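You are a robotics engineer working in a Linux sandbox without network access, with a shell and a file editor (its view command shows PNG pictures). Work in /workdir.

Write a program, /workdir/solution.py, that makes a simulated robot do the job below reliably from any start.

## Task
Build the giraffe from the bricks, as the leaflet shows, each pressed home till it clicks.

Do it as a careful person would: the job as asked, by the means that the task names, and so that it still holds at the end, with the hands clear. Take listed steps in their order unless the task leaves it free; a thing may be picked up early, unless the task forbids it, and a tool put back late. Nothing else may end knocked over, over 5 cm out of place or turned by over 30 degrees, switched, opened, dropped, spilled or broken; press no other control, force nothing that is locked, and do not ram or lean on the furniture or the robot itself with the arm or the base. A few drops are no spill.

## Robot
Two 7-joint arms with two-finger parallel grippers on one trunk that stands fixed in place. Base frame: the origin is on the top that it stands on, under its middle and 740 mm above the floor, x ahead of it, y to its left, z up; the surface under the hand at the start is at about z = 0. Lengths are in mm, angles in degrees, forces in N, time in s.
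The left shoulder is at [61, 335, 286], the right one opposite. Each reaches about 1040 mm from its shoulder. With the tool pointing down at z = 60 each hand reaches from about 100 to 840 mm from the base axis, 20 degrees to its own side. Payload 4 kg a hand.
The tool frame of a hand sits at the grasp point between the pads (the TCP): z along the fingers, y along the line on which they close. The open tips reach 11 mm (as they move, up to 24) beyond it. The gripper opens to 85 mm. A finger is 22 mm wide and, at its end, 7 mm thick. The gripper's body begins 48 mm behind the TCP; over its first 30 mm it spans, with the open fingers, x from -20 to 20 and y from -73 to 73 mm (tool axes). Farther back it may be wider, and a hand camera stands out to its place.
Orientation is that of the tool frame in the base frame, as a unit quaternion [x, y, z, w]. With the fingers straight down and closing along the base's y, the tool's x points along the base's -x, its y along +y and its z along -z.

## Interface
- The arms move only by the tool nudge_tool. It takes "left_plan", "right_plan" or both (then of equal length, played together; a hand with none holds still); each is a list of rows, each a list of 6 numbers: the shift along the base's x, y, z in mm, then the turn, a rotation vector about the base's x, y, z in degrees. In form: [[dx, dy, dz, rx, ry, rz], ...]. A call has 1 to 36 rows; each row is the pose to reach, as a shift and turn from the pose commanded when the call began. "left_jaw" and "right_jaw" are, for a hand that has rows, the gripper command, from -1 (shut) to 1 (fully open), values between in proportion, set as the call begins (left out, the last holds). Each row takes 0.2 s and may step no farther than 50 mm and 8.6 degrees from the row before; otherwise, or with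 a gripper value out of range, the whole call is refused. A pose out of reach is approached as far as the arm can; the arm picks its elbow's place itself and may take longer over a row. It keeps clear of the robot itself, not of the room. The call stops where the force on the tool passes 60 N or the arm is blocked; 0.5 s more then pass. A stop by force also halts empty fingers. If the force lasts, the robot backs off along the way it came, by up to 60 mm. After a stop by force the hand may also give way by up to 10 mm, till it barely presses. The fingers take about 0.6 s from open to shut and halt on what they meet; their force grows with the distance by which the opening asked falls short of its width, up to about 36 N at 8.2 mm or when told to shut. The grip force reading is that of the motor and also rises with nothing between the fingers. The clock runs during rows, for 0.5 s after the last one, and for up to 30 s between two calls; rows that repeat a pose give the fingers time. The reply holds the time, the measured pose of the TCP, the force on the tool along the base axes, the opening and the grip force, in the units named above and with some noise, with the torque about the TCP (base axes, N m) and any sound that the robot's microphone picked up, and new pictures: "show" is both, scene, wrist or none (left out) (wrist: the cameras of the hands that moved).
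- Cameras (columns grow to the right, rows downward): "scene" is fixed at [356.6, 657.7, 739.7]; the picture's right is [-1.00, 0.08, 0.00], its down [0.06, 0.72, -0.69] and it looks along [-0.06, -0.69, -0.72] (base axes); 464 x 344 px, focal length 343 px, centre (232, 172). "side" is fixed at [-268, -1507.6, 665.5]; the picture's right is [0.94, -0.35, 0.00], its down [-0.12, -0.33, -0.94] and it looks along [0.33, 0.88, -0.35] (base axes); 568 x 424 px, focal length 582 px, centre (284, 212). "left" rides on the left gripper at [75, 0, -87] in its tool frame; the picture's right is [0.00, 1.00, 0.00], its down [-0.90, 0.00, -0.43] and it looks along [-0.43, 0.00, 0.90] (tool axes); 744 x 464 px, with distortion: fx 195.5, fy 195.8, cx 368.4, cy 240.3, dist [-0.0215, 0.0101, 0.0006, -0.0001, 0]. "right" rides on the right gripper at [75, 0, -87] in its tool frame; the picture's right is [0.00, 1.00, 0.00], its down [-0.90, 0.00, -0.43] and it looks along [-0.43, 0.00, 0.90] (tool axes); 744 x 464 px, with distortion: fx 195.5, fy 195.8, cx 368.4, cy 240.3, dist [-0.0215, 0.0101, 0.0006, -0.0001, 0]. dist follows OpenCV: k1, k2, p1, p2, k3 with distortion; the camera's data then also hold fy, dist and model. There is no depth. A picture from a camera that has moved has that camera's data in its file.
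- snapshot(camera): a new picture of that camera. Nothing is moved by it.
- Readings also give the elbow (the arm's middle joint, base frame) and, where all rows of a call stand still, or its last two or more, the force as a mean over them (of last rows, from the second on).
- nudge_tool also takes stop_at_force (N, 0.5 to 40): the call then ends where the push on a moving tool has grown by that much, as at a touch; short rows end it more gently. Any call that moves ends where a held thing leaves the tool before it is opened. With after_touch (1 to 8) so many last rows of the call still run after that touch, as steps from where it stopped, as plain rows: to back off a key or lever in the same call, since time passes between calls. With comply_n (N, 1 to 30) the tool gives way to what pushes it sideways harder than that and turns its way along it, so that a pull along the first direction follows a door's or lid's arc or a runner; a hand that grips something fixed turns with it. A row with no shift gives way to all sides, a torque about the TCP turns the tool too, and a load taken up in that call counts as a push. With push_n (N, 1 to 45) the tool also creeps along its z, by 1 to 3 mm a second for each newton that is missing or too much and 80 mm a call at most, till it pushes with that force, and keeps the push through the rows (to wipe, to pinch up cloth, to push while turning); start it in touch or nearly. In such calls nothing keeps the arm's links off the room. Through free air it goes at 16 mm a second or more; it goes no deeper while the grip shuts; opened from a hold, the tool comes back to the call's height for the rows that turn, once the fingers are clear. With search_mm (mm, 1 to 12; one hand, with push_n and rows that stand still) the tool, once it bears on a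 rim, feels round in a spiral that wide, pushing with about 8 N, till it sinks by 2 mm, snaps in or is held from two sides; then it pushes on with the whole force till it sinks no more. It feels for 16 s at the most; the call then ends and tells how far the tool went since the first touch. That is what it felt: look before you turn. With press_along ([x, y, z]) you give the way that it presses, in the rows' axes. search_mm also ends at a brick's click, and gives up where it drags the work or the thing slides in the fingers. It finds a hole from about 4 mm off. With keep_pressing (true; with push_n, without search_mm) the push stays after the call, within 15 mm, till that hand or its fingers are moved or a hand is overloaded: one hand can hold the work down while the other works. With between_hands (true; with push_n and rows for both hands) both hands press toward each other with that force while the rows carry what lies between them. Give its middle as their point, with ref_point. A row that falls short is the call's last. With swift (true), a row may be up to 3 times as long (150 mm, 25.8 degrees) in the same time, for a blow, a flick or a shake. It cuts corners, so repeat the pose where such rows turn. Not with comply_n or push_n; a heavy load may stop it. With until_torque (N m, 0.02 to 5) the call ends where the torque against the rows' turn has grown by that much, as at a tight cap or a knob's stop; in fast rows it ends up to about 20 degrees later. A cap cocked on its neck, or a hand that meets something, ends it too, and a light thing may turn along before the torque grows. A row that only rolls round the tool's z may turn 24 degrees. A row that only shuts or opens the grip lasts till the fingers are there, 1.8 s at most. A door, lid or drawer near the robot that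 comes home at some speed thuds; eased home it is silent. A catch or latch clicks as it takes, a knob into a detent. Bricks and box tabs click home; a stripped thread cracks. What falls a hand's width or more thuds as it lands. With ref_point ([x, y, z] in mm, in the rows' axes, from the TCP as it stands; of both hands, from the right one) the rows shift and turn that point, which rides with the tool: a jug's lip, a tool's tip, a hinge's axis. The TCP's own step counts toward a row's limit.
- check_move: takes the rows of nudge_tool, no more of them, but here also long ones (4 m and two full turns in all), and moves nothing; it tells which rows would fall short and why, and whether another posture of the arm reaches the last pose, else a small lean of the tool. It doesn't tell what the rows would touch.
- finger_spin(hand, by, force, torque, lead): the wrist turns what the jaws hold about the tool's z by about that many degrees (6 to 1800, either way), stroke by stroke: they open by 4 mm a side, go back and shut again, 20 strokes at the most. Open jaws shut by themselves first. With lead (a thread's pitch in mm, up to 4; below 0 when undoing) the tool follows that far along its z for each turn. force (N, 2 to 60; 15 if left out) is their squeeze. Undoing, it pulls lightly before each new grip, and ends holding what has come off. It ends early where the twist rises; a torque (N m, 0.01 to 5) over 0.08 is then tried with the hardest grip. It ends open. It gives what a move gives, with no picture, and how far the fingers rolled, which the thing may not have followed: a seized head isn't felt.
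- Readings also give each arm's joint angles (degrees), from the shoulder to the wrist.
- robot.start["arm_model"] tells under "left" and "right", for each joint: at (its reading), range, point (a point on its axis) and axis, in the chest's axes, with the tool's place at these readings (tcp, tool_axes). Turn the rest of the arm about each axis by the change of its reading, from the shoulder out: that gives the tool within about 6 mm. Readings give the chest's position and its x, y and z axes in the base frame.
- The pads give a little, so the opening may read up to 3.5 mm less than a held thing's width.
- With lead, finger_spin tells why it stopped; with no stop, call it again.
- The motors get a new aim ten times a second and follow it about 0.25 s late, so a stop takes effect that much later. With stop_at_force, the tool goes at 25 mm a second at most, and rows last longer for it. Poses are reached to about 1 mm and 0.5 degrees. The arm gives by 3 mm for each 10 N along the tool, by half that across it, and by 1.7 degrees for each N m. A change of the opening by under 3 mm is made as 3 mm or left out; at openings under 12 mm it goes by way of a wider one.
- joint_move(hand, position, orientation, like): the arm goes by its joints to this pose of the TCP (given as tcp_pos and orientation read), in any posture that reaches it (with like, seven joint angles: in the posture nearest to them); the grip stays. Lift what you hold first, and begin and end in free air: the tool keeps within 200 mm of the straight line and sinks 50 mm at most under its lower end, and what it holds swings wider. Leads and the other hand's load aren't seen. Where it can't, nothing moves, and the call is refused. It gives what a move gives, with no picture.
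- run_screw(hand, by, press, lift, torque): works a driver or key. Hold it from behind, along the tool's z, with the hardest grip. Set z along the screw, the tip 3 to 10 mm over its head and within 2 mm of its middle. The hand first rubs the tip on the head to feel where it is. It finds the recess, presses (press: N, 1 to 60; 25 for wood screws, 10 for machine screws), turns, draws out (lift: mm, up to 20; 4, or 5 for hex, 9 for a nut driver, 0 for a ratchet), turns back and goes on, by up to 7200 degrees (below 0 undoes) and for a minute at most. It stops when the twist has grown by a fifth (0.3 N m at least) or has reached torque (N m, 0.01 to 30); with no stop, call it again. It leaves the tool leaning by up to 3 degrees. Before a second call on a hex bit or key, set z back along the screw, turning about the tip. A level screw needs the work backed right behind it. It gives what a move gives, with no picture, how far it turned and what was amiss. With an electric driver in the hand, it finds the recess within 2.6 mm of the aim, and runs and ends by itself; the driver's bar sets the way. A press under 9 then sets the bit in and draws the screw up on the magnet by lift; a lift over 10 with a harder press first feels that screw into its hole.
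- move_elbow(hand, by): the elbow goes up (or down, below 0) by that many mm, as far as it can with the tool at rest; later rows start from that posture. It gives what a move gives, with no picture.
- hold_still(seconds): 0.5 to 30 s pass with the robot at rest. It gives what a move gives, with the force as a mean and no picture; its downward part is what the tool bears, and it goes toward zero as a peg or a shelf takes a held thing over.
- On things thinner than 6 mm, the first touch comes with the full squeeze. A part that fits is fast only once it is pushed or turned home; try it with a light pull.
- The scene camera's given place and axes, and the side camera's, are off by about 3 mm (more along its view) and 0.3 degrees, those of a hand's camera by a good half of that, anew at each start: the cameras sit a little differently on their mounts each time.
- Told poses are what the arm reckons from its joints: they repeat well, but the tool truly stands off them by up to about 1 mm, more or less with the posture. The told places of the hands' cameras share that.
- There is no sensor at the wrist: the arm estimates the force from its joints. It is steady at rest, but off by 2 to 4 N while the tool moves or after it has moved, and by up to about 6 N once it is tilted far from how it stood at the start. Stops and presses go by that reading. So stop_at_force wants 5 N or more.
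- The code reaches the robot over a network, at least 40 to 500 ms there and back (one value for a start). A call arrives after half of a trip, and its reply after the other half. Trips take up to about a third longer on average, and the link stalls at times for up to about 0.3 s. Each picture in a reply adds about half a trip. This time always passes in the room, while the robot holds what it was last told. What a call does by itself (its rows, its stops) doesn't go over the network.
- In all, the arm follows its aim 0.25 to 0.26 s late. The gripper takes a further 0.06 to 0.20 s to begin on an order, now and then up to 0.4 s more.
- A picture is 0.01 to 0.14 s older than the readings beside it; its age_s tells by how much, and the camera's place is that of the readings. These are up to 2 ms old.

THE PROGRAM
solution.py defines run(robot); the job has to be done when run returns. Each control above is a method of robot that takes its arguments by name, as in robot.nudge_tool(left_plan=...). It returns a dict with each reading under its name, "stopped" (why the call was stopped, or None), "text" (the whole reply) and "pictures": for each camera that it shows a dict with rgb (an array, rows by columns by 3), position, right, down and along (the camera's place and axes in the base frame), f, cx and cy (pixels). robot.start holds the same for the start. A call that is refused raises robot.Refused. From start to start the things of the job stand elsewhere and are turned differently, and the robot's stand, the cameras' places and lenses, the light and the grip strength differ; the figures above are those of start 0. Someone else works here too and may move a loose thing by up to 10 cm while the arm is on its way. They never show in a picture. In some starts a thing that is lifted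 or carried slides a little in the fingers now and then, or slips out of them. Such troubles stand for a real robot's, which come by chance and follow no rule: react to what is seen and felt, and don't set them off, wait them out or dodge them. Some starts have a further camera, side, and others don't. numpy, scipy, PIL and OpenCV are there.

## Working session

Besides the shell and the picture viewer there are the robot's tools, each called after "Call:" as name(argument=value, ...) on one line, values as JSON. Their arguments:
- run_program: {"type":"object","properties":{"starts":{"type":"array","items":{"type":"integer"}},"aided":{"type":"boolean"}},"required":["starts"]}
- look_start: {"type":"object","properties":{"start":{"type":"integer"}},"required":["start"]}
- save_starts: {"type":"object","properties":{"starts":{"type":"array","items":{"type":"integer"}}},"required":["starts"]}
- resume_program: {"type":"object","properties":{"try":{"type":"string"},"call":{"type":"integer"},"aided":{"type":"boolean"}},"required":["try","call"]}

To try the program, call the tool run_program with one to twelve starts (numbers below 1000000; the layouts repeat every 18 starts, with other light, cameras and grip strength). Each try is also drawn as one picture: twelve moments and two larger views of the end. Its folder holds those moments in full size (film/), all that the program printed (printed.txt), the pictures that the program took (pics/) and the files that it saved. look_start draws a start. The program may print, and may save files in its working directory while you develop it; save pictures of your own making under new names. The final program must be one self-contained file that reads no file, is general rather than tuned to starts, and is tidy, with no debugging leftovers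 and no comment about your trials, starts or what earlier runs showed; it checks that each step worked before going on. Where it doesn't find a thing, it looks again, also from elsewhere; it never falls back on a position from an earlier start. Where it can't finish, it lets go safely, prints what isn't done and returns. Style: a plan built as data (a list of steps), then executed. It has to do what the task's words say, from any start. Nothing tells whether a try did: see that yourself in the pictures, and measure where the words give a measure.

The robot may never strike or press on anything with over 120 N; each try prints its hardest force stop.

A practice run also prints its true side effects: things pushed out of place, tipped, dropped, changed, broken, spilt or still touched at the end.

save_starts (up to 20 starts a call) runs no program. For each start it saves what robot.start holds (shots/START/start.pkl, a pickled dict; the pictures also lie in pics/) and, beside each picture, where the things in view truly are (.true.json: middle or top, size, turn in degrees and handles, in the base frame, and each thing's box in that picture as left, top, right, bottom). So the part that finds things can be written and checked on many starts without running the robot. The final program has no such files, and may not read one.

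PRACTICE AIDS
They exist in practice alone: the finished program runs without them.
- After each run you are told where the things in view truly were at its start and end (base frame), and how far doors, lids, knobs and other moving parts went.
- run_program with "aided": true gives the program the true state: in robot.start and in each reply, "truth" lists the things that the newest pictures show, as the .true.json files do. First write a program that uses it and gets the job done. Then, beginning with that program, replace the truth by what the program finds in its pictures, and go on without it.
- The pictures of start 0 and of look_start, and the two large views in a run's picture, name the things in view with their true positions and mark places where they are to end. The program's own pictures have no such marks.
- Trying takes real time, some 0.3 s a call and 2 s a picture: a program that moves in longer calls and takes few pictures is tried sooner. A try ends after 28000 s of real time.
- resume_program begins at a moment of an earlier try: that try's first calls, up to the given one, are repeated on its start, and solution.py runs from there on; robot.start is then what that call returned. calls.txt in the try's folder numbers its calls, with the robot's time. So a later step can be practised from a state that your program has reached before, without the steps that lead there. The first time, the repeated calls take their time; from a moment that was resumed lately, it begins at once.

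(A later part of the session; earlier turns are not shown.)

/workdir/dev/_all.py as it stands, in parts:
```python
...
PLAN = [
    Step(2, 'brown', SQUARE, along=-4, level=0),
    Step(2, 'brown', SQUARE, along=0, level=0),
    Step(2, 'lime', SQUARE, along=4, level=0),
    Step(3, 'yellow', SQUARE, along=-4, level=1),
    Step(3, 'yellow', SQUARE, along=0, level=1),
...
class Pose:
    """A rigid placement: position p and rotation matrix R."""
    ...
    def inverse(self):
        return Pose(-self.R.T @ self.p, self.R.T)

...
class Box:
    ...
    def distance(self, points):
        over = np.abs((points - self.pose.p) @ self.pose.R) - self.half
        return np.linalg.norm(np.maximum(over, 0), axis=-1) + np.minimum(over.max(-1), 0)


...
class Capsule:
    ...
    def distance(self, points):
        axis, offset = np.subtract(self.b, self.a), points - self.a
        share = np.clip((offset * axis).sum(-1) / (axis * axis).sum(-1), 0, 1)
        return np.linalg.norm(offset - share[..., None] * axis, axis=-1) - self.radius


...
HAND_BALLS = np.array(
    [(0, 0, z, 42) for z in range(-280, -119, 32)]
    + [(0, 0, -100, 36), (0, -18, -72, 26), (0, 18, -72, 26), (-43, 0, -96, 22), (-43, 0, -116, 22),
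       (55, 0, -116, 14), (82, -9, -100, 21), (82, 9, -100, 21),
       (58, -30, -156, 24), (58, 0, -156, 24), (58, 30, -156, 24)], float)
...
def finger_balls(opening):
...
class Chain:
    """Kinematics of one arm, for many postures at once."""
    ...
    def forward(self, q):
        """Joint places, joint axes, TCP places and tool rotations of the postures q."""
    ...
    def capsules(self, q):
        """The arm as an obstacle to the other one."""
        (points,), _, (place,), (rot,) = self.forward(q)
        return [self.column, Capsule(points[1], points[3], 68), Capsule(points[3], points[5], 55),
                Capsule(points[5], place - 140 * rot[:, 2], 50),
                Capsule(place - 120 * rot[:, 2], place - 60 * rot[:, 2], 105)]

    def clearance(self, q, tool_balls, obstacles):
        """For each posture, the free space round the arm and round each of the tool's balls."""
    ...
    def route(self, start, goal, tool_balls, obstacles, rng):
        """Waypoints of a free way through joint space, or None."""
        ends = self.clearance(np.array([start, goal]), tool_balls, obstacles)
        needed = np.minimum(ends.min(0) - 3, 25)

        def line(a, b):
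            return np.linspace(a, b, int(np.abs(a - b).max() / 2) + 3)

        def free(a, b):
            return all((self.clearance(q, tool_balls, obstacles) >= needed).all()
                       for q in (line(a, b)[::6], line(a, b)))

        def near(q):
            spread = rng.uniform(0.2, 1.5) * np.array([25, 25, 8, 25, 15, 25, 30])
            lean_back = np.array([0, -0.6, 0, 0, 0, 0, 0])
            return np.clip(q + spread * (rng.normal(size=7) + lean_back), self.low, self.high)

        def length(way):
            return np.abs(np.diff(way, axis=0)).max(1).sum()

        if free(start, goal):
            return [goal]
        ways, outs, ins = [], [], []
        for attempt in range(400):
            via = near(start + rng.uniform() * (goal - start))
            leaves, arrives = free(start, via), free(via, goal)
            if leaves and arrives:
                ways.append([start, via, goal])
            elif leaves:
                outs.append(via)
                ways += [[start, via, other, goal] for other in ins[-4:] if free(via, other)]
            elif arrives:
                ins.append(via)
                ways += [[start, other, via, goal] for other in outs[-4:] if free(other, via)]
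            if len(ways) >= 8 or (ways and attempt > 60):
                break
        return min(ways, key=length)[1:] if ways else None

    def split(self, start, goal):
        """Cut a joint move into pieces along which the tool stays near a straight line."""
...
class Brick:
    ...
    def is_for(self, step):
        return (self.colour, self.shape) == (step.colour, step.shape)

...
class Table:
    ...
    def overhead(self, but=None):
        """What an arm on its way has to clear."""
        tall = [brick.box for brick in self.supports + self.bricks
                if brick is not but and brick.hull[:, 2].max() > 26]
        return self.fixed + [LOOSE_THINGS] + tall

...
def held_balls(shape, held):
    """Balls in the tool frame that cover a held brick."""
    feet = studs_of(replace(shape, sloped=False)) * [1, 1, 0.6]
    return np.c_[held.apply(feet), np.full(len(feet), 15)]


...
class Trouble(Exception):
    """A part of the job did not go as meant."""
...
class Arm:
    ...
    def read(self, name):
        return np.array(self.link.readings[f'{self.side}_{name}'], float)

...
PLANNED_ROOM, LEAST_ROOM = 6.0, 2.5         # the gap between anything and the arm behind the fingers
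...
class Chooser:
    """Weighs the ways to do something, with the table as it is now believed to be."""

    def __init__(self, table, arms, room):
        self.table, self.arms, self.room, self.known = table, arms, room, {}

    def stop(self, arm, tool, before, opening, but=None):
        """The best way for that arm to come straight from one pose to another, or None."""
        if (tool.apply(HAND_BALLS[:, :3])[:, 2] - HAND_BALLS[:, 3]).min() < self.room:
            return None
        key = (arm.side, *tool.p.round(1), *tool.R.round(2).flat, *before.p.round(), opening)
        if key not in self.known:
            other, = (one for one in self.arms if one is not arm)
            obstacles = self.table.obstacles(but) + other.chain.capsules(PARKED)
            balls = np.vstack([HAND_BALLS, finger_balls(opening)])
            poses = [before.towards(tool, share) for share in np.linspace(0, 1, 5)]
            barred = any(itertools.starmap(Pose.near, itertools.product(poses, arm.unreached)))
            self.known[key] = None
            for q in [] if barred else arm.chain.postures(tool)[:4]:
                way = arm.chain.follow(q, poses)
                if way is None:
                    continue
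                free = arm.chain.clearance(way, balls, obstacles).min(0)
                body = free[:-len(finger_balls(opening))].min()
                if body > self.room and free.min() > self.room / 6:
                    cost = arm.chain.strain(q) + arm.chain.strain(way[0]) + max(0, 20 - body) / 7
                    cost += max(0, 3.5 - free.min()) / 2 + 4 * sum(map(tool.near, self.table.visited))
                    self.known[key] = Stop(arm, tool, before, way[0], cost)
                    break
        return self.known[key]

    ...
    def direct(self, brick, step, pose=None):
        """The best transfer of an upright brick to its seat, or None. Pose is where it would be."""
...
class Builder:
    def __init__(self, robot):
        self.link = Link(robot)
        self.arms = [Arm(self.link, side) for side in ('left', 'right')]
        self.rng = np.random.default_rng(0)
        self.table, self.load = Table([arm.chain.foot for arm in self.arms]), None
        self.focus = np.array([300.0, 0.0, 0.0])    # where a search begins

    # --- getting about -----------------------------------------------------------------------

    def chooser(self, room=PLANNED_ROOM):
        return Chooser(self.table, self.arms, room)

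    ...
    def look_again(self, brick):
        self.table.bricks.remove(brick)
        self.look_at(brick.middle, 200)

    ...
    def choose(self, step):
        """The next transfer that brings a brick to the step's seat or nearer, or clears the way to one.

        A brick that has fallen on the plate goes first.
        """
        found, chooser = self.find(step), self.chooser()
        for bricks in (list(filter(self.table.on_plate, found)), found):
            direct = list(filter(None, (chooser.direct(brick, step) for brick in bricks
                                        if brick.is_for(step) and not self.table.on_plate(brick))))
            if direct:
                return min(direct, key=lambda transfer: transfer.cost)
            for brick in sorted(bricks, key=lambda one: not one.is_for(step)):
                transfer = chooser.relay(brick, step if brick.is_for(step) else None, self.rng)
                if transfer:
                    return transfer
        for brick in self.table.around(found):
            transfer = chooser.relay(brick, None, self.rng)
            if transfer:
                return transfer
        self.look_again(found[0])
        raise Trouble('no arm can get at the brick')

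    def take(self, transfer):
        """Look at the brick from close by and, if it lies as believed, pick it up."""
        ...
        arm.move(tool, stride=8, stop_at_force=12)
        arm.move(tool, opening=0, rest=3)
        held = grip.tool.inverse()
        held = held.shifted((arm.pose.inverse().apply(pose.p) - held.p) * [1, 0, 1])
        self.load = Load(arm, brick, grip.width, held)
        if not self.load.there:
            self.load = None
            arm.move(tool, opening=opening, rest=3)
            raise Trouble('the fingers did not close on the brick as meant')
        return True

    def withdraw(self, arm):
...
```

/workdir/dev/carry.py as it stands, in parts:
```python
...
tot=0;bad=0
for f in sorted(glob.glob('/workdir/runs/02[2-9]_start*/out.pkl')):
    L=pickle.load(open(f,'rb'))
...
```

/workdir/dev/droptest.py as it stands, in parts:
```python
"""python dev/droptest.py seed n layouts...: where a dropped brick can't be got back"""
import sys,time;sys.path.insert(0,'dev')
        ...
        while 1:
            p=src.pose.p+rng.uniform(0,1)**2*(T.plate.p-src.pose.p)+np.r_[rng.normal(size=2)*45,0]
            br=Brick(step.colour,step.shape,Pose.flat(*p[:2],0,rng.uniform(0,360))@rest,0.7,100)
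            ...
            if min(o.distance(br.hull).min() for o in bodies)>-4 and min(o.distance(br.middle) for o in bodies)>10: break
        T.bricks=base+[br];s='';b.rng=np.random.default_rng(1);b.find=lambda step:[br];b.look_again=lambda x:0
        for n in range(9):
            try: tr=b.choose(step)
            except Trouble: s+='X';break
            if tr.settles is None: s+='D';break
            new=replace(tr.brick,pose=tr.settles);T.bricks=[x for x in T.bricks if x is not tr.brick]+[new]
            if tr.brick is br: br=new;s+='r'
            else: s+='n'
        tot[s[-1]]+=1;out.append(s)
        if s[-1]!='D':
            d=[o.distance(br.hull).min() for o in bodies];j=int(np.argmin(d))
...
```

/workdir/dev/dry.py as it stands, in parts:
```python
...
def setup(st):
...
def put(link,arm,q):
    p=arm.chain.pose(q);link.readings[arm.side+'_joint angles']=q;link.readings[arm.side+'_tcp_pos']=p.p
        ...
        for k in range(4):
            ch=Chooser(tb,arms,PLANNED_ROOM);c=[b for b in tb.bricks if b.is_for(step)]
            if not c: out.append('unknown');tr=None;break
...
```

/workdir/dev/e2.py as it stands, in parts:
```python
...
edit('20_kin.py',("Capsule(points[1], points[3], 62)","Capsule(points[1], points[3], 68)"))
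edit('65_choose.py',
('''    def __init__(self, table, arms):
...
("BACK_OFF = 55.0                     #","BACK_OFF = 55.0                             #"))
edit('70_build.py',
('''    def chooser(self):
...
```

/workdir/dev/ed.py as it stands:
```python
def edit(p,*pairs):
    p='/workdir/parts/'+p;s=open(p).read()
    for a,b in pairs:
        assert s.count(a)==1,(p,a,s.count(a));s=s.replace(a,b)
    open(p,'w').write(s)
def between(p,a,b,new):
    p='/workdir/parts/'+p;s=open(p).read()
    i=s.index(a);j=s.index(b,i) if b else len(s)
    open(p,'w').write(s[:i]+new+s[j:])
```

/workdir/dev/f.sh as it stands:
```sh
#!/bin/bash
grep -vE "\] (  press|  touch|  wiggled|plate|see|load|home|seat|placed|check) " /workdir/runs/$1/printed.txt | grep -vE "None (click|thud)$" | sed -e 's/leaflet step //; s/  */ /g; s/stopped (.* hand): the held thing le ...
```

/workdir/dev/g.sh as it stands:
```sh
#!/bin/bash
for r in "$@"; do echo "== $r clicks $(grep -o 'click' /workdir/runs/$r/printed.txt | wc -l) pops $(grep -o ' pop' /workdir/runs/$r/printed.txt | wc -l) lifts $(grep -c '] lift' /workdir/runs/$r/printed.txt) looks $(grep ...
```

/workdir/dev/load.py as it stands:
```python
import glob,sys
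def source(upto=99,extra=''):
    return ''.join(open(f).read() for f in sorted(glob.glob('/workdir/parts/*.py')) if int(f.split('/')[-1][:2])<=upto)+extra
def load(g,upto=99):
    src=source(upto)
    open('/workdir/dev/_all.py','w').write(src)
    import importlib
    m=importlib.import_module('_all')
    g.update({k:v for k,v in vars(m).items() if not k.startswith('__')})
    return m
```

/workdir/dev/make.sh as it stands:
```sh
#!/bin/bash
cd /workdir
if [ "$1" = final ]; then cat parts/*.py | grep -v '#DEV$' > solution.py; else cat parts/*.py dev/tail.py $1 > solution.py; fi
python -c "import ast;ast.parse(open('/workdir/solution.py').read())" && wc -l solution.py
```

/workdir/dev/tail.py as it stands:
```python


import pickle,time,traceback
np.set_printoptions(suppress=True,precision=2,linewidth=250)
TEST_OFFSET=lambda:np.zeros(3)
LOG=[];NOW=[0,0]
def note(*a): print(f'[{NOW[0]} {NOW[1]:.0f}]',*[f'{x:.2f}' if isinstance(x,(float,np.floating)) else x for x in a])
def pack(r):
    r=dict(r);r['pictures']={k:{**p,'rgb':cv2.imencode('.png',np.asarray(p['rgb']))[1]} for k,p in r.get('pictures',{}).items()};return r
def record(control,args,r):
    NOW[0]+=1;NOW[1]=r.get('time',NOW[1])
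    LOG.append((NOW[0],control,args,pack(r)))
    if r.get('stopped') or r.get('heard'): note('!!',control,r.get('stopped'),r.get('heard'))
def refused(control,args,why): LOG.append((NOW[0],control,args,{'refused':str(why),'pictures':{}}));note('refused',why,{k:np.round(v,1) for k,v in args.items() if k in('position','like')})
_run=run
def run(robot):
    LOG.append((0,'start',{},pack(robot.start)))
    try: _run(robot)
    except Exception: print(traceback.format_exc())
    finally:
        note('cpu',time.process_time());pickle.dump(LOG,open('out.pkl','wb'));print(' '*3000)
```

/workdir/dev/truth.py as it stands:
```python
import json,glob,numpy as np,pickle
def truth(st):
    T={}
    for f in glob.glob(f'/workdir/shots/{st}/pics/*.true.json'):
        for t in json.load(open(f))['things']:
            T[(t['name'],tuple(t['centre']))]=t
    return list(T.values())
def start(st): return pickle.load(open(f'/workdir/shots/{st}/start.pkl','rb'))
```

```bash
cd /workdir/dev; export OMP_NUM_THREADS=1; cat > e1.py <<'E'
from ed import *
edit('65_choose',
('''    """Weighs the ways to do something, with the table as it is now believed to be."""

    def __init__(self, table, arms, room):
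        self.table, self.arms, self.room, self.known = table, arms, room, {}
''','''    """Weighs the ways to do something, with the table as it is now believed to be.

    Brush is how far the fingers may cut into the margins that are kept round things.
    """

    def __init__(self, table, arms, room, brush):
        self.table, self.arms, self.room, self.brush, self.known = table, arms, room, brush, {}
'''),
("free.min() > self.room / 6:","free.min() > self.room / 6 - self.brush:"))
edit('70_build',
('''        self.focus = np.array([300.0, 0.0, 0.0])    # where a search begins
''','''        self.focus = np.array([300.0, 0.0, 0.0])    # where a search begins
        self.brush = 0.0                            # grows while a brick can't be got at
'''),
("return Chooser(self.table, self.arms, room)","return Chooser(self.table, self.arms, room, self.brush)"),
('''        self.look_again(found[0])
        raise Trouble('no arm''','''        self.look_again(found[0])
        self.brush = min(self.brush + 3, 12)
        raise Trouble('no arm'''),
('''            raise Trouble('the fingers did not close on the brick as meant')
        return True''','''            raise Trouble('the fingers did not close on the brick as meant')
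        self.brush = 0.0
        return True'''))
edit('20_kin',
('''        """Waypoints of a free way through joint space, or None."""
        ends = self.clearance(np.array([start, goal]), tool_balls, obstacles)
        needed = np.minimum(ends.min(0) - 3, 25)

        def line(a, b):
            return np.linspace(a, b, int(np.abs(a - b).max() / 2) + 3)

        def free(a, b):
            return all((self.clearance(q, tool_balls, obstacles) >= needed).all()
                       for q in (line(a, b)[::6], line(a, b)))

        def near(q):
            spread = rng.uniform(0.2, 1.5) * np.array([25, 25, 8, 25, 15, 25, 30])
            lean_back = np.array([0, -0.6, 0, 0, 0, 0, 0])
            return np.clip(q + spread * (rng.normal(size=7) + lean_back), self.low, self.high)

        def length(way):
            return np.abs(np.diff(way, axis=0)).max(1).sum()
''','''        """Waypoints of a free way through joint space that is short and low, or None."""
        ends = self.clearance(np.array([start, goal]), tool_balls, obstacles)
        needed = np.minimum(ends.min(0) - 3, 25)

        def line(a, b):
            return np.linspace(a, b, int(np.abs(a - b).max() / 2) + 3)

        def free(a, b):
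            return all((self.clearance(q, tool_balls, obstacles) >= needed).all()
                       for q in (line(a, b)[::6], line(a, b)))

        def near(q, scale):
            spread = scale * np.array([25, 25, 8, 25, 15, 25, 30])
            lean_back = np.array([0, -0.6, 0, 0, 0, 0, 0])
            return np.clip(q + spread * (rng.normal(size=7) + lean_back), self.low, self.high)

        def cost(way):
            q = np.vstack([np.linspace(a, b, 10) for a, b in zip(way, way[1:])])
            places, room = self.forward(q)[2], self.clearance(q, tool_balls, obstacles).min(1)
            steps = np.linalg.norm(np.diff(places, axis=0), axis=1) + 2 * np.abs(np.diff(q, axis=0)).max(1)
            return steps @ (1 + places[1:, 2] / 300 + np.maximum(0, 35 - room[1:]) / 15)

        def tightened(way):
            least = cost(way)
            for i in rng.integers(1, len(way) - 1, 70):
                straight = way[i - 1] + rng.uniform() * (way[i + 1] - way[i - 1])
                via = near(way[i] + rng.uniform(0, 0.4) * (straight - way[i]), rng.uniform(0, 0.2))
                other = [*way[:i], via, *way[i + 1:]]
                dear = cost(other)
                if dear < least and free(way[i - 1], via) and free(via, way[i + 1]):
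                    way, least = other, dear
            return way
'''),
("via = near(start + rng.uniform() * (goal - start))","via = near(start + rng.uniform() * (goal - start), rng.uniform(0.2, 1.5))"),
("return min(ways, key=length)[1:] if ways else None","return tightened(min(ways, key=cost))[1:] if ways else None"))
E
python e1.py; cd ..; sed -i 's/Chooser(tb,arms,PLANNED_ROOM)/Chooser(tb,arms,PLANNED_ROOM,0)/' dev/dry.py
cat > dev/routetest.py <<'E'
import sys,time;sys.path.insert(0,'dev')
from dry import *
for st in map(int,sys.argv[1:]):
    link,arms,tb=setup(st);rng=np.random.default_rng(0);out=[];t0=time.time()
    for step in PLAN:
        ch=Chooser(tb,arms,PLANNED_ROOM,0);c=[b for b in tb.bricks if b.is_for(step)]
        o=[t for t in (ch.direct(b,step) for b in c) if t]
        if o:
            tr=min(o,key=lambda t:t.cost);a=tr.take.arm;oth=[x for x in arms if x is not a][0];put(link,oth,oth.parked)
            B=np.vstack([HAND_BALLS,finger_balls(32),held_balls(step.shape,tr.grip.tool.inverse())]);tb.bricks.remove(tr.brick);ob=tb.overhead()+oth.chain.capsules(oth.q)
            t1=time.time();w=a.chain.route(tr.take.q,tr.leave.q,B,ob,rng);t1=time.time()-t1
            put(link,a,tr.leave.q)
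            if w is None: out.append('NOWAY')
            elif len(w)>1:
                W=[tr.take.q]+w;Q=np.vstack([np.linspace(u,v,40) for u,v in zip(W,W[1:])]);P=a.chain.forward(Q)[2]
                ln=np.linalg.norm(np.diff(P,axis=0),axis=1).sum();d=np.linalg.norm(P[0]-P[-1]);cl=a.chain.clearance(Q,B,ob).min(1)
                out.append(f'[{ln/d:.1f} +{P[:,2].max()-P[-1,2]:.0f} c{cl[0]:.0f}/{cl.min():.0f}/{cl[-1]:.0f} {t1:.1f}s]')
        elif c: tb.bricks.remove(c[0])
        tb.built.append(step)
    print(st,*out,flush=True)
E
(python dev/routetest.py 0 1 2 3 4 5 6 7 8 > /tmp/a.txt 2>&1 &); sleep 3; python dev/routetest.py 9 10 11 12 13 14 15 16 17; sleep 5; cat /tmp/a.txt
```

```text
Traceback (most recent call last):
  File "/workdir/dev/routetest.py", line 6, in <module>
    ch=Chooser(tb,arms,PLANNED_ROOM,0);c=[b for b in tb.bricks if b.is_for(step)]
TypeError: Chooser.__init__() takes 4 positional arguments but 5 were givenTraceback (most recent call last):
  File "/workdir/dev/e1.py", line 2, in <module>
    edit('65_choose',
    ~~~~^^^^^^^^^^^^^
    ('''    """Weighs the ways to do something, with the table as it is now believed to be."""
    ^^^^^^^^^^^^^^^^^^^^^^^^^^^^^^^^^^^^^^^^^^^^^^^^^^^^^^^^^^^^^^^^^^^^^^^^^^^^^^^^^^^^^^^^^^
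    ...<10 lines>...
    '''),
    ^^^^^
    ("free.min() > self.room / 6:","free.min() > self.room / 6 - self.brush:"))
    ^^^^^^^^^^^^^^^^^^^^^^^^^^^^^^^^^^^^^^^^^^^^^^^^^^^^^^^^^^^^^^^^^^^^^^^^^^^
  File "/workdir/dev/ed.py", line 2, in edit
    p='/workdir/parts/'+p;s=open(p).read()
                            ~~~~^^^
FileNotFoundError: [Errno 2] No such file or directory: '/workdir/parts/65_choose'
Traceback (most recent call last):
  File "/workdir/dev/routetest.py", line 6, in <module>
    ch=Chooser(tb,arms,PLANNED_ROOM,0);c=[b for b in tb.bricks if b.is_for(step)]
TypeError: Chooser.__init__() takes 4 positional arguments but 5 were given
```

```bash
cd /workdir/dev; export OMP_NUM_THREADS=1; sed -i "s/edit('65_choose'/edit('65_choose.py'/; s/edit('70_build'/edit('70_build.py'/; s/edit('20_kin'/edit('20_kin.py'/" e1.py; python e1.py; cd ..
(python dev/routetest.py 0 1 2 3 4 5 6 7 8 > /tmp/a.txt 2>&1 &); sleep 3; python dev/routetest.py 9 10 11 12 13 14 15 16 17; sleep 5; cat /tmp/a.txt
```

```text
9 [1.0 +5 c26/26/34 0.3s] [1.1 +0 c26/26/35 0.4s] [1.1 +0 c14/14/34 0.4s] [1.0 +0 c26/26/34 0.5s]
10 [1.1 +1 c26/26/34 0.3s] [1.0 +0 c26/26/34 0.4s] [1.1 +0 c26/26/34 0.4s]
11 [1.0 +0 c26/26/34 0.5s] [1.0 +0 c26/26/34 0.4s]
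12 [1.0 +4 c26/26/48 0.3s] [1.1 +4 c25/25/35 0.3s] [1.0 +4 c26/26/34 0.3s] [1.1 +2 c26/26/34 0.7s]
13 [1.0 +7 c26/26/34 0.3s]
14 [1.1 +7 c25/24/24 0.4s] [1.0 +0 c26/26/48 0.3s] [1.1 +0 c25/25/35 0.4s] [1.1 +0 c26/26/34 0.3s] [1.1 +3 c26/26/34 0.4s]
15 [1.0 +0 c26/26/35 0.4s]
16 [1.0 +0 c26/26/34 0.4s] [1.1 +1 c26/26/34 0.5s]
17 [1.0 +8 c26/26/34 0.3s] [1.0 +0 c25/25/34 0.4s] [1.1 +1 c26/26/34 0.4s]
0 [1.0 +9 c26/26/34 0.4s] [1.0 +2 c26/26/34 0.3s] [1.1 +0 c26/26/35 0.4s] [1.0 +4 c26/26/34 0.4s] [1.1 +1 c6/6/34 0.4s]
1 [1.0 +3 c26/26/35 0.4s] [1.1 +1 c26/26/34 0.5s] [1.1 +5 c26/26/34 0.4s]
2 [1.0 +7 c26/26/34 0.4s] [1.0 +7 c7/7/34 0.4s] [1.1 +0 c15/15/34 0.4s] [1.0 +0 c26/26/34 0.4s] [1.3 +6 c26/26/34 0.5s]
3 [1.1 +0 c26/26/34 0.3s] [1.0 +1 c26/26/34 0.4s] [1.1 +0 c21/21/34 0.4s] [1.1 +4 c26/26/34 0.4s] [1.1 +0 c26/26/34 0.5s]
4 [1.0 +1 c26/26/34 0.3s] [1.0 +1 c8/8/35 0.4s] [1.0 +0 c12/12/34 0.4s] [1.2 +0 c15/15/34 0.6s]
5 [1.1 +0 c26/26/34 0.4s] [1.1 +5 c26/26/35 0.4s] [1.1 +0 c25/25/34 0.4s] [1.1 +0 c25/25/34 0.4s] [1.1 +1 c26/26/34 0.4s]
6 [1.1 +0 c25/25/28 0.4s] [1.4 +29 c25/25/29 0.3s] [1.1 +0 c26/26/35 0.4s] [1.1 +0 c17/17/34 0.6s] [1.0 +0 c25/25/34 0.4s]
```

```bash
cd /workdir/dev; cat > lin.py <<'E'
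import pickle,glob,numpy as np
np.set_printoptions(suppress=True,precision=1,linewidth=200)
errs=[]
for f in sorted(glob.glob('/workdir/runs/0[12]*_start*/out.pkl')):
    L=pickle.load(open(f,'rb'));prev=None
    for i,(n,c,a,r) in enumerate(L):
        if 'refused' in r: continue
        if c=='joint_move' and 'like' in a:
            s=a['hand'];q0=np.array(prev[s+'_joint angles']);q1=np.array(a['like']);q=np.array(r[s+'_joint angles'])
            if r.get('stopped'):
                d=q1-q0;t=(q-q0)@d/(d@d);print(f.split('/')[3],n,'t %.2f'%t,q-q0-t*d,d)
            elif '/02' in f: errs.append((np.abs(q-q1).max(),f.split('/')[3],n,q-q1))
        if 'time' in r and 'left_tcp_pos' in r: prev=r
errs.sort(key=lambda e:-e[0]);print(len(errs),np.percentile([e[0] for e in errs],[50,90,99]));[print(*e) for e in errs[:12]]
E
python lin.py; tail -3 /tmp/a.txt
```

```text
012_start22 9 t 0.83 [-1.3  0.8 -2.8 -0.4  1.8  0.7 -1.7] [ 84.4  14.5 -20.3 -29.8   9.9  31.7   4.8]
012_start23 36 t 0.45 [ 0.9 -0.1  0.9  0.2 -0.1 -0.3 -0.7] [33.4 -4.   1.7 -2.2 -6.  15.3 42.1]
013_start31 21 t 0.62 [ 0.   0.  -0.7  0.1  1.3 -0.2 -1.5] [ 44.6   3.2  -0.4 -16.8  -5.1   8.1  -6.2]
014_start22 12 t 0.46 [-0.7 -0.  -0.9  0.   0.9 -0.4 -0.8] [-11.5 -19.5   2.9  44.4  -2.5 -25.   18.8]
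014_start22 408 t 0.70 [-0.8 -0.1 -0.5  0.2  0.1 -0.5  0.1] [-4.4 -1.7 10.4  1.7  8.7  3.  12.8]
014_start23 142 t 0.29 [-0.4  0.1 -1.  -0.   0.6 -0.1 -0.5] [ 35.4   6.2   2.1 -20.7  -1.8  14.2 -34.1]
017_start110 238 t 0.06 [ 0.4 -0.2  0.9  0.3 -0.6 -0.3  0.1] [-31.1 -19.1   3.5  31.1  -9.5  -3.3 -78.4]
017_start111 106 t 0.98 [ 0.6  0.2  0.7 -0.2 -0.4  0.1  0.4] [  7.2 -10.2  -1.2  19.7  -6.5 -29.3   7.7]
017_start111 210 t 0.46 [ 0.3  0.  -0.6  0.   0.6 -0.1 -0.3] [38.6 -6.7  0.3 10.2 -0.3 -3.4 34.2]
017_start111 1098 t 0.84 [-1.8  0.5 -2.9 -0.7  2.8 -0.6 -1. ] [  1.9  43.9  -9.8  -9.4 -21.5 -28.2  11.5]
018_start114 361 t 0.34 [-0.8  0.8 -1.7 -2.5 -1.2  4.4  0.5] [  2.6 -25.2  19.5   8.3 -37.7  14.7 -76.1]
021_start41 205 t 0.50 [ 3.  -2.1  1.7  3.3  1.2 -4.5  2.1] [ 15.4   1.2  -4.2 -32.5  -6.3  28.1  97.9]
021_start45 251 t 0.19 [-1.5  2.4 -1.3  1.7  1.1 -0.4  0.2] [-23.8 -34.   -3.2  27.5 -10.   -3.   18.2]
023_start56 72 t 1.00 [-2.1  0.2 -3.  -0.1  2.2 -0.1 -1.9] [ -5.9 -19.3   2.7  38.1  -2.3 -19.   -3.3]
023_start56 421 t 0.26 [ 2.7 -0.7  1.   0.5  4.  -2.2  0.9] [  16.9   -7.1    1.7   18.     8.7    0.4 -104. ]
023_start56 479 t 0.96 [-0.9 -0.2 -0.2  0.6 -1.7 -0.4  0.7] [ -3.6 -24.  -14.1   9.1   2.2 -46.5 -40.5]
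023_start71 368 t 0.31 [-0.2  0.   0.2  0.2 -0.4 -0.4  0.2] [ 27.5 -51.8   1.2  84.4  10.  -32.9 -75.8]
024_start56 396 t 0.99 [-2.  -0.  -2.3 -0.1  0.2  0.7 -0.2] [  2.6 -12.8  10.1   7.1  44.3  43.1  67.9]
024_start60 401 t 0.22 [ 0.4  0.4 -0.3 -0.1 -0.8 -0.6  0.8] [-51.8 -20.8 -12.7   4.2 -14.4  28.5  33.9]
2161 [1.3 3.6 9.9]
22.408613825303718 024_start56 509 [22.4 -0.8 22.4  0.8  0.4 -0.2 -0.6]
20.849999999999998 023_start47 5 [20.5 -0.5 20.8  0.6 -0.1 -0.1  0.3]
19.3 024_start56 627 [19.1 -0.8 19.3  0.8 -0.1 -0.2  0.5]
17.1 022_start49 214 [-17.1   0.6 -17.1  -0.5   0.1  -0.1  -0.4]
14.450000000000003 023_start47 386 [14.5 -0.5 14.4  0.5 -0.1 -0.1  0.1]
13.300000000000011 024_start56 450 [ 12.5   1.9  -2.2  -0.1  11.   -4.3 -13.3]
13.2 023_start49 5 [12.7 -0.4 13.2  0.4 -0.3 -0.1  0.8]
12.7 024_start56 407 [11.9 -0.3 12.7  0.3 -0.8  0.   1.3]
12.609526935641462 022_start50 6 [12.6 -0.5 12.6  0.5  0.1 -0.  -0.1]
12.450000000000003 023_start50 47 [-12.5   0.4 -11.8  -0.3  -0.7   0.    0.7]
12.299999999999999 022_start47 5 [11.8 -0.4 12.3  0.4 -0.3 -0.1  0.5]
12.100000000000001 024_start60 342 [12.1 -0.4 11.7  0.3  0.7 -0.  -0.7]
6 [1.1 +0 c25/25/28 0.4s] [1.4 +29 c25/25/29 0.3s] [1.1 +0 c26/26/35 0.4s] [1.1 +0 c17/17/34 0.6s] [1.0 +0 c25/25/34 0.4s]
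7 [1.0 +0 c23/23/48 0.4s] [1.1 +0 c21/21/34 0.4s] [1.1 +0 c26/26/34 0.4s] [1.1 +6 c26/26/34 0.5s] [1.1 +4 c26/26/34 0.5s]
8 [1.0 +0 c26/26/34 0.4s] [1.1 +0 c26/26/34 0.5s]
```

```bash
cd /workdir/dev; cat > lin2.py <<'E'
from load import *; M=load(globals())
import pickle,glob,numpy as np
np.set_printoptions(suppress=True,precision=1,linewidth=200)
for f in sorted(glob.glob('/workdir/runs/0[12]*_start*/out.pkl')):
    L=pickle.load(open(f,'rb'));prev=None;S=L[0][3]
    if 'arm_model' not in S: continue
    chest=Pose(np.array(S['chest position']),np.array(S['chest axes']).T)
    for i,(n,c,a,r) in enumerate(L):
        if 'refused' in r: continue
        if c=='joint_move' and 'like' in a and r.get('stopped'):
            s=a['hand'];ch=Chain(S['arm_model'][s],chest);q0=np.array(prev[s+'_joint angles']);q1=np.array(a['like']);q=np.array(r[s+'_joint angles'])
            P=ch.forward(np.linspace(q0,q1,400))[2];p=np.array(r[s+'_tcp_pos']);k=np.linalg.norm(P-p,axis=1).argmin()
            print(f.split('/')[3],n,k/400,p-P[k],'straight',Capsule(P[0],P[-1],0).distance(p).round(1),Capsule(P[0],P[-1],0).distance(P[k]).round(1))
        if 'time' in r and 'left_tcp_pos' in r: prev=r
E
python lin2.py
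```

```text
012_start22 9 0.8375 [-0.3  0.4 -0.7] straight 65.8 66.0
012_start23 36 0.445 [ 0.2  0.1 -0.1] straight 12.9 12.7
013_start31 21 0.62 [-0.1 -0.3  0. ] straight 37.8 37.8
014_start22 12 0.4575 [ 2.7  0.6 -0.3] straight 17.0 14.3
014_start22 408 0.715 [ 0.9  0.4 -0.6] straight 6.1 5.0
014_start23 142 0.3 [-0.3  0.2 -0.8] straight 22.4 22.7
017_start110 238 0.0625 [ 0.4 -0.2 -0.4] straight 8.6 8.4
017_start111 106 0.9775 [-0.2 -0.1 -1.2] straight 1.5 0.4
017_start111 210 0.48 [ 0.3  0.1 -0. ] straight 24.2 23.9
017_start111 1098 0.835 [ -5.2 -10.8  -1.9] straight 21.8 18.9
018_start114 361 0.355 [1.1 1.7 1. ] straight 20.3 18.8
021_start41 205 0.5325 [-0.3  0.2 -0.6] straight 22.9 23.1
021_start45 251 0.14 [ 17.6  24.6 -22.9] straight 35.1 12.0
023_start56 72 0.99 [-0.1  0.2  0. ] straight 0.1 0.2
023_start56 421 0.21 [-0.1  0.1  0.5] straight 6.7 6.6
023_start56 479 0.9475 [0.1 0.8 0.2] straight 7.8 8.3
023_start71 368 0.3075 [-0.2  1.  -0.1] straight 54.5 55.4
024_start56 396 0.995 [-0.5 -0.   0.5] straight 0.6 0.3
024_start60 401 0.205 [0.4 0.5 0.2] straight 25.9 25.3
```

```bash
cd /workdir; export OMP_NUM_THREADS=1
python - <<'E'
s=open('dev/droptest.py').read()
s=s.replace("T.bricks=base+[br];s='';","T.bricks=base+[br];s='';b.brush=0;")
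s=s.replace("for n in range(9):","for n in range(14):").replace("except Trouble: s+='X';break","except Trouble:\n                s+='X'\n                if s.count('X')>4: break\n                continue\n            b.brush=0")
s=s.replace("if s[-1]!='D':","if s[-1]!='D' or 'X' in s:").replace("np.r_[rng.normal(size=2)*45,0]","np.r_[rng.normal(size=2)*SP,0]").replace("seed,N=","SP=90;seed,N=")
open('dev/droptest.py','w').write(s)
E
(timeout 570 python dev/droptest.py 2 70 0 1 2 3 4 5 6 7 8 > /tmp/a.txt 2>&1 &) ; sleep 3; timeout 560 python dev/droptest.py 2 70 9 10 11 12 13 14 15 16 17 > /tmp/b.txt 2>&1; sleep 8; cat /tmp/a.txt /tmp/b.txt | grep -E "^ |Counter|Error"
```

```text
   0 32 XrD leaflet step 5, orange 2x2 brick [100. 140.] up [0. 0. 1.] nearest 19 of 12 99 reach [194, 472]
   1 14 XrD leaflet step 10, brown sloped brick [383.  17.] up [0. 0. 1.] nearest 12 of 12 88 reach [450, 474]
   1 24 XD leaflet step 5, yellow sloped brick [141.   0.] up [0. 0. 1.] nearest 18 of 12 12 reach [340, 340]
   3 45 XrrrD leaflet step 10, brown sloped brick [ 95. 140.] up [-0. -0.  1.] nearest 12 of 12 90 reach [193, 471]
   3 61 XrrD leaflet step 2, brown 2x2 brick [140. 220.] up [0. 0. 1.] nearest 27 of 12 64 reach [136, 556]
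   4 49 XrD leaflet step 8, orange 2x2 brick [100. 140.] up [ 0. -0.  1.] nearest 0 of 12 102 reach [194, 472]
   6 26 XD leaflet step 3, lime sloped brick [95. 21.] up [0. 0. 1.] nearest 21 of 12 4 reach [311, 353]
   7 6 XXXrD leaflet step 10, brown sloped brick [ 383. -137.] up [0. 0. 1.] nearest 12 of 12 77 reach [568, 377]
   7 7 XXrD leaflet step 4, yellow 2x6 brick [ 100. -100.] up [-0.  0.  1.] nearest 20 of 12 45 reach [432, 233]
   9 63 XrD leaflet step 2, brown 2x2 brick [ 140. -100.] up [-0.  0.  1.] nearest 19 of 12 71 reach [437, 243]
   14 67 XXXXX leaflet step 2, brown 2x2 brick [492.  20.] up [1. 0. 0.] nearest 5 of 12 4 reach [532, 556]
   15 6 XXXXX leaflet step 5, yellow 2x2 brick [572. -33.] up [0. 0. 1.] nearest 5 of 12 -2 reach [628, 591]
   16 65 XXXXX leaflet step 4, yellow 2x6 brick [939. -65.] up [0. 0. 1.] nearest 12 of 12 155 reach [964, 918]
Counter({'D': 627, 'X': 3})
```

```bash
cd /workdir; dev/make.sh
```

```text
2303 solution.py
```

Call:
run_program(starts=[56,71,111,22])

```text
start 56: the program ran to its end; ended at 784 s after 413 calls; force stops 0; side effects: none; picture: runs/025_start56/film.png
truly, at the start (base frame, mm): green base plate middle [229.0, -5.0, 5.0], turned 81.0 degrees; brown two-by-two brick middle [337.0, 104.0, 12.0], turned -117.0 degrees; brown two-by-two brick middle [322.0, 397.0, 12.0], turned 6.0 degrees; light green two-by-two brick middle [239.0, 240.0, 12.0], turned 3.0 degrees; yellow two-by-two brick middle [273.0, -165.0, 12.0], turned 40.0 degrees; yellow two-by-two brick middle [401.0, 47.0, 12.0], turned -4.0 degrees; light green two-by-two sloped brick middle [344.0, -125.0, 12.0], turned 57.0 degrees; yellow two-by-six brick middle [106.0, 177.0, 12.0], turned -162.0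 degrees; yellow two-by-two sloped brick middle [148.0, -166.0, 12.0], turned -88.0 degrees; orange two-by-two brick middle [120.0, -228.0, 12.0], turned 89.0 degrees; yellow two-by-two brick middle [213.0, 368.0, 12.0], turned -147.0 degrees; orange two-by-two brick middle [404.0, -164.0, 12.0], turned -99.0 degrees; yellow two-by-two brick middle [214.0, -271.0, 12.0], turned -98.0 degrees; orange two-by-two brick middle [84.0, 60.0, 12.0], turned 11.0 degrees; yellow two-by-four brick middle [298.0, -247.0, 12.0], turned -56.0 degrees; brown two-by-two sloped brick middle [278.0, 135.0, 12.0], turned -116.0 degrees
truly, at the end (base frame, mm): green base plate middle [229.0, -7.0, 5.0], turned 80.0 degrees; brown two-by-two brick middle [218.0, -70.0, 18.0], turned 170.0 degrees; brown two-by-two brick middle [229.0, -7.0, 18.0], turned -10.0 degrees; light green two-by-two brick middle [240.0, 56.0, 18.0], turned -10.0 degrees; yellow two-by-two brick middle [229.0, -7.0, 37.0], turned 80.0 degrees; yellow two-by-two brick middle [218.0, -70.0, 37.0], turned -10.0 degrees; light green two-by-two sloped brick middle [240.0, 56.0, 37.0], turned 80.0 degrees; yellow two-by-six brick middle [224.0, -39.0, 57.0], turned 80.0 degrees; yellow two-by-two sloped brick middle [218.0, -70.0, 76.0], turned -100.0 degrees; orange two-by-two brick middle [229.0, -7.0, 95.0], turned 80.0 degrees; yellow two-by-two brick middle [229.0, -7.0, 114.0], turned -100.0 degrees; orange two-by-two brick middle [224.0, -39.0, 76.0], turned -100.0 degrees; yellow two-by-two brick middle [229.0, -7.0, 76.0], turned -100.0 degrees; orange two-by-two brick middle [229.0, -7.0, 133.0], turned -10.0 degrees; yellow two-by-four brick middle [232.0, 9.0, 153.0], turned -100.0 degrees; brown two-by-two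 sloped brick middle [229.0, -7.0, 172.0], turned 80.0 degrees

start 71: the program ran to its end; ended at 761 s after 423 calls; force stops 0; side effects: none; picture: runs/025_start71/film.png
truly, at the start (base frame, mm): green base plate middle [384.0, 96.0, 5.0], turned 174.0 degrees; brown two-by-two brick middle [590.0, -47.0, 12.0], turned 8.0 degrees; brown two-by-two brick middle [500.0, -68.0, 12.0], turned 144.0 degrees; light green two-by-two brick middle [839.0, -155.0, 12.0], turned -151.0 degrees; yellow two-by-two brick middle [709.0, 43.0, 12.0], turned -153.0 degrees; yellow two-by-two brick middle [778.0, 46.0, 12.0], turned 36.0 degrees; light green two-by-two sloped brick middle [392.0, -96.0, 12.0], turned 168.0 degrees; yellow two-by-six brick middle [595.0, 65.0, 12.0], turned 66.0 degrees; yellow two-by-two sloped brick middle [759.0, -102.0, 12.0], turned 78.0 degrees; orange two-by-two brick middle [394.0, 240.0, 12.0], turned 83.0 degrees; yellow two-by-two brick middle [782.0, 156.0, 12.0], turned 131.0 degrees; orange two-by-two brick middle [135.0, 25.0, 12.0], turned -9.0 degrees; yellow two-by-two brick middle [219.0, -17.0, 12.0], turned -137.0 degrees; orange two-by-two brick middle [691.0, 209.0, 12.0], turned 109.0 degrees; yellow two-by-four brick middle [187.0, 112.0, 12.0], turned -63.0 degrees; brown two-by-two sloped brick middle [721.0, 108.0, 12.0], turned -107.0 degrees
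truly, at the end (base frame, mm): green base plate middle [385.0, 93.0, 5.0], turned 175.0 degrees; brown two-by-two brick middle [385.0, 93.0, 18.0], turned -5.0 degrees; brown two-by-two brick middle [448.0, 88.0, 18.0], turned 175.0 degrees; light green two-by-two brick middle [321.0, 99.0, 18.0], turned -5.0 degrees; yellow two-by-two brick middle [385.0, 93.0, 76.0], turned 175.0 degrees; yellow two-by-two brick middle [385.0, 93.0, 37.0], turned 85.0 degrees; light green two-by-two sloped brick middle [321.0, 99.0, 37.0], turned 175.0 degrees; yellow two-by-six brick middle [417.0, 90.0, 57.0], turned -5.0 degrees; yellow two-by-two sloped brick middle [448.0, 88.0, 76.0], turned -5.0 degrees; orange two-by-two brick middle [417.0, 90.0, 76.0], turned 85.0 degrees; yellow two-by-two brick middle [385.0, 93.0, 114.0], turned 175.0 degrees; orange two-by-two brick middle [385.0, 93.0, 133.0], turned -5.0 degrees; yellow two-by-two brick middle [448.0, 88.0, 37.0], turned 175.0 degrees; orange two-by-two brick middle [385.0, 93.0, 95.0], turned 85.0 degrees; yellow two-by-four brick middle [369.0, 94.0, 153.0], turned -5.0 degrees; brown two-by-two sloped brick middle [386.0, 93.0, 172.0], turned 175.0 degrees

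start 111: the program ran to its end; ended at 906 s after 460 calls; force stops 0; side effects: none; picture: runs/025_start111/film.png
truly, at the start (base frame, mm): green base plate middle [252.0, 42.0, 5.0], turned 92.0 degrees; brown two-by-two brick middle [57.0, 85.0, 12.0], turned 19.0 degrees; brown two-by-two brick middle [174.0, 199.0, 12.0], turned 163.0 degrees; light green two-by-two brick middle [427.0, 269.0, 12.0], turned 30.0 degrees; yellow two-by-two brick middle [149.0, 74.0, 12.0], turned -178.0 degrees; yellow two-by-two brick middle [183.0, 418.0, 12.0], turned 179.0 degrees; light green two-by-two sloped brick middle [132.0, -268.0, 12.0], turned 135.0 degrees; yellow two-by-six brick middle [368.0, 87.0, 12.0], turned -43.0 degrees; yellow two-by-two sloped brick middle [335.0, 186.0, 12.0], turned -101.0 degrees; orange two-by-two brick middle [305.0, -115.0, 12.0], turned 125.0 degrees; yellow two-by-two brick middle [245.0, 373.0, 12.0], turned -167.0 degrees; orange two-by-two brick middle [263.0, -219.0, 12.0], turned -118.0 degrees; yellow two-by-two brick middle [469.0, -237.0, 12.0], turned 32.0 degrees; orange two-by-two brick middle [325.0, 403.0, 12.0], turned 127.0 degrees; yellow two-by-four brick middle [213.0, -156.0, 12.0], turned -175.0 degrees; brown two-by-two sloped brick middle [359.0, -44.0, 12.0], turned 120.0 degrees
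truly, at the end (base frame, mm): green base plate middle [249.0, 45.0, 5.0], turned 93.0 degrees; brown two-by-two brick middle [249.0, 45.0, 18.0], turned 3.0 degrees; brown two-by-two brick middle [253.0, -19.0, 18.0], turned -177.0 degrees; light green two-by-two brick middle [245.0, 109.0, 18.0], turned 93.0 degrees; yellow two-by-two brick middle [249.0, 45.0, 37.0], turned -177.0 degrees; yellow two-by-two brick middle [249.0, 45.0, 114.0], turned -177.0 degrees; light green two-by-two sloped brick middle [245.0, 109.0, 37.0], turned 93.0 degrees; yellow two-by-six brick middle [251.0, 13.0, 57.0], turned -87.0 degrees; yellow two-by-two sloped brick middle [253.0, -19.0, 76.0], turned -87.0 degrees; orange two-by-two brick middle [251.0, 13.0, 76.0], turned -177.0 degrees; yellow two-by-two brick middle [249.0, 45.0, 76.0], turned -177.0 degrees; orange two-by-two brick middle [249.0, 45.0, 95.0], turned -87.0 degrees; yellow two-by-two brick middle [253.0, -19.0, 37.0], turned 93.0 degrees; orange two-by-two brick middle [249.0, 45.0, 133.0], turned 93.0 degrees; yellow two-by-four brick middle [249.0, 61.0, 153.0], turned -87.0 degrees; brown two-by-two sloped brick middle [249.0, 45.0, 172.0], turned 93.0 degrees

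start 22: the program ran to its end; ended at 718 s after 381 calls; force stops 0; side effects: none; picture: runs/025_start22/film.png
truly, at the start (base frame, mm): green base plate middle [278.0, 102.0, 5.0], turned 90.0 degrees; brown two-by-two brick middle [421.0, 253.0, 12.0], turned 25.0 degrees; brown two-by-two brick middle [250.0, 253.0, 12.0], turned 86.0 degrees; light green two-by-two brick middle [375.0, 322.0, 12.0], turned -4.0 degrees; yellow two-by-two brick middle [168.0, 107.0, 12.0], turned 102.0 degrees; yellow two-by-two brick middle [288.0, 373.0, 12.0], turned -96.0 degrees; light green two-by-two sloped brick middle [144.0, -10.0, 12.0], turned -173.0 degrees; yellow two-by-six brick middle [420.0, 39.0, 12.0], turned 100.0 degrees; yellow two-by-two sloped brick middle [103.0, 47.0, 12.0], turned 149.0 degrees; orange two-by-two brick middle [307.0, -136.0, 12.0], turned -32.0 degrees; yellow two-by-two brick middle [92.0, 243.0, 12.0], turned -112.0 degrees; orange two-by-two brick middle [383.0, -327.0, 12.0], turned 7.0 degrees; yellow two-by-two brick middle [251.0, -250.0, 12.0], turned 88.0 degrees; orange two-by-two brick middle [274.0, 545.0, 12.0], turned -113.0 degrees; yellow two-by-four brick middle [424.0, -127.0, 12.0], turned -87.0 degrees; brown two-by-two sloped brick middle [571.0, 352.0, 12.0], turned 149.0 degrees
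truly, at the end (base frame, mm): green base plate middle [277.0, 99.0, 5.0], turned 89.0 degrees; brown two-by-two brick middle [277.0, 99.0, 18.0], turned -2.0 degrees; brown two-by-two brick middle [275.0, 35.0, 18.0], turned 89.0 degrees; light green two-by-two brick middle [278.0, 163.0, 18.0], turned -2.0 degrees; yellow two-by-two brick middle [275.0, 35.0, 37.0], turned 88.0 degrees; yellow two-by-two brick middle [277.0, 99.0, 37.0], turned -92.0 degrees; light green two-by-two sloped brick middle [278.0, 163.0, 37.0], turned 88.0 degrees; yellow two-by-six brick middle [276.0, 67.0, 57.0], turned 88.0 degrees; yellow two-by-two sloped brick middle [275.0, 35.0, 76.0], turned -92.0 degrees; orange two-by-two brick middle [277.0, 99.0, 95.0], turned -1.0 degrees; yellow two-by-two brick middle [277.0, 99.0, 114.0], turned -91.0 degrees; orange two-by-two brick middle [276.0, 67.0, 76.0], turned -2.0 degrees; yellow two-by-two brick middle [277.0, 99.0, 76.0], turned 178.0 degrees; orange two-by-two brick middle [277.0, 99.0, 133.0], turned 178.0 degrees; yellow two-by-four brick middle [278.0, 115.0, 153.0], turned -92.0 degrees; brown two-by-two sloped brick middle [278.0, 99.0, 172.0], turned 88.0 degrees
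```

```bash
cd /workdir; dev/g.sh 025_start{56,71,111,22}; cd dev; sed -i 's#runs/02\[2-9\]#runs/02[5-9]#' carry.py; python carry.py
```

```text
== 025_start56 clicks 15 pops 0 lifts 0 looks 8
[203 388] !! joint_move SLIP
5, orange 2x2 brick: SLIP
[310 580] !! joint_move SLIP
7, yellow 2x2 brick: SLIP
The giraffe is built.
== 025_start71 clicks 15 pops 0 lifts 2 looks 6
[21 60] rival 6.00 0.68
[27 68] !! joint_move SLIP
2, brown 2x2 brick: SLIP
[356 630] transfer 9, yellow 2x4 brick left [188.35 106.54 23.42] tool z [-0.45 -0.22 -0.87] to [340. 280.72 15.9 ] [-0. -0.87 -0.5 ]
The giraffe is built.
== 025_start111 clicks 15 pops 0 lifts 9 looks 1
[169 332] transfer 3, lime sloped brick left [ 129.2 -268.72 -0.1 ] tool z [-0.24 -0.24 -0.94] to [103.48 143.48 0. ] [-0.24 0.24 -0.94]
[406 792] transfer 9, yellow 2x4 brick left [ 218.97 -152.89 23.35] tool z [-0.05 0.5 -0.87] to [ 239.28 -180. 15.9 ] [ 0.87 -0. -0.5 ]
The giraffe is built.
== 025_start22 clicks 15 pops 0 lifts 0 looks 1
[192 361] transfer 5, yellow sloped brick left [100.88 48.28 0.06] tool z [-0.29 0.18 -0.94] to [256.52 296.52 0. ] [-0.24 -0.24 -0.94]
The giraffe is built.
65 0
```

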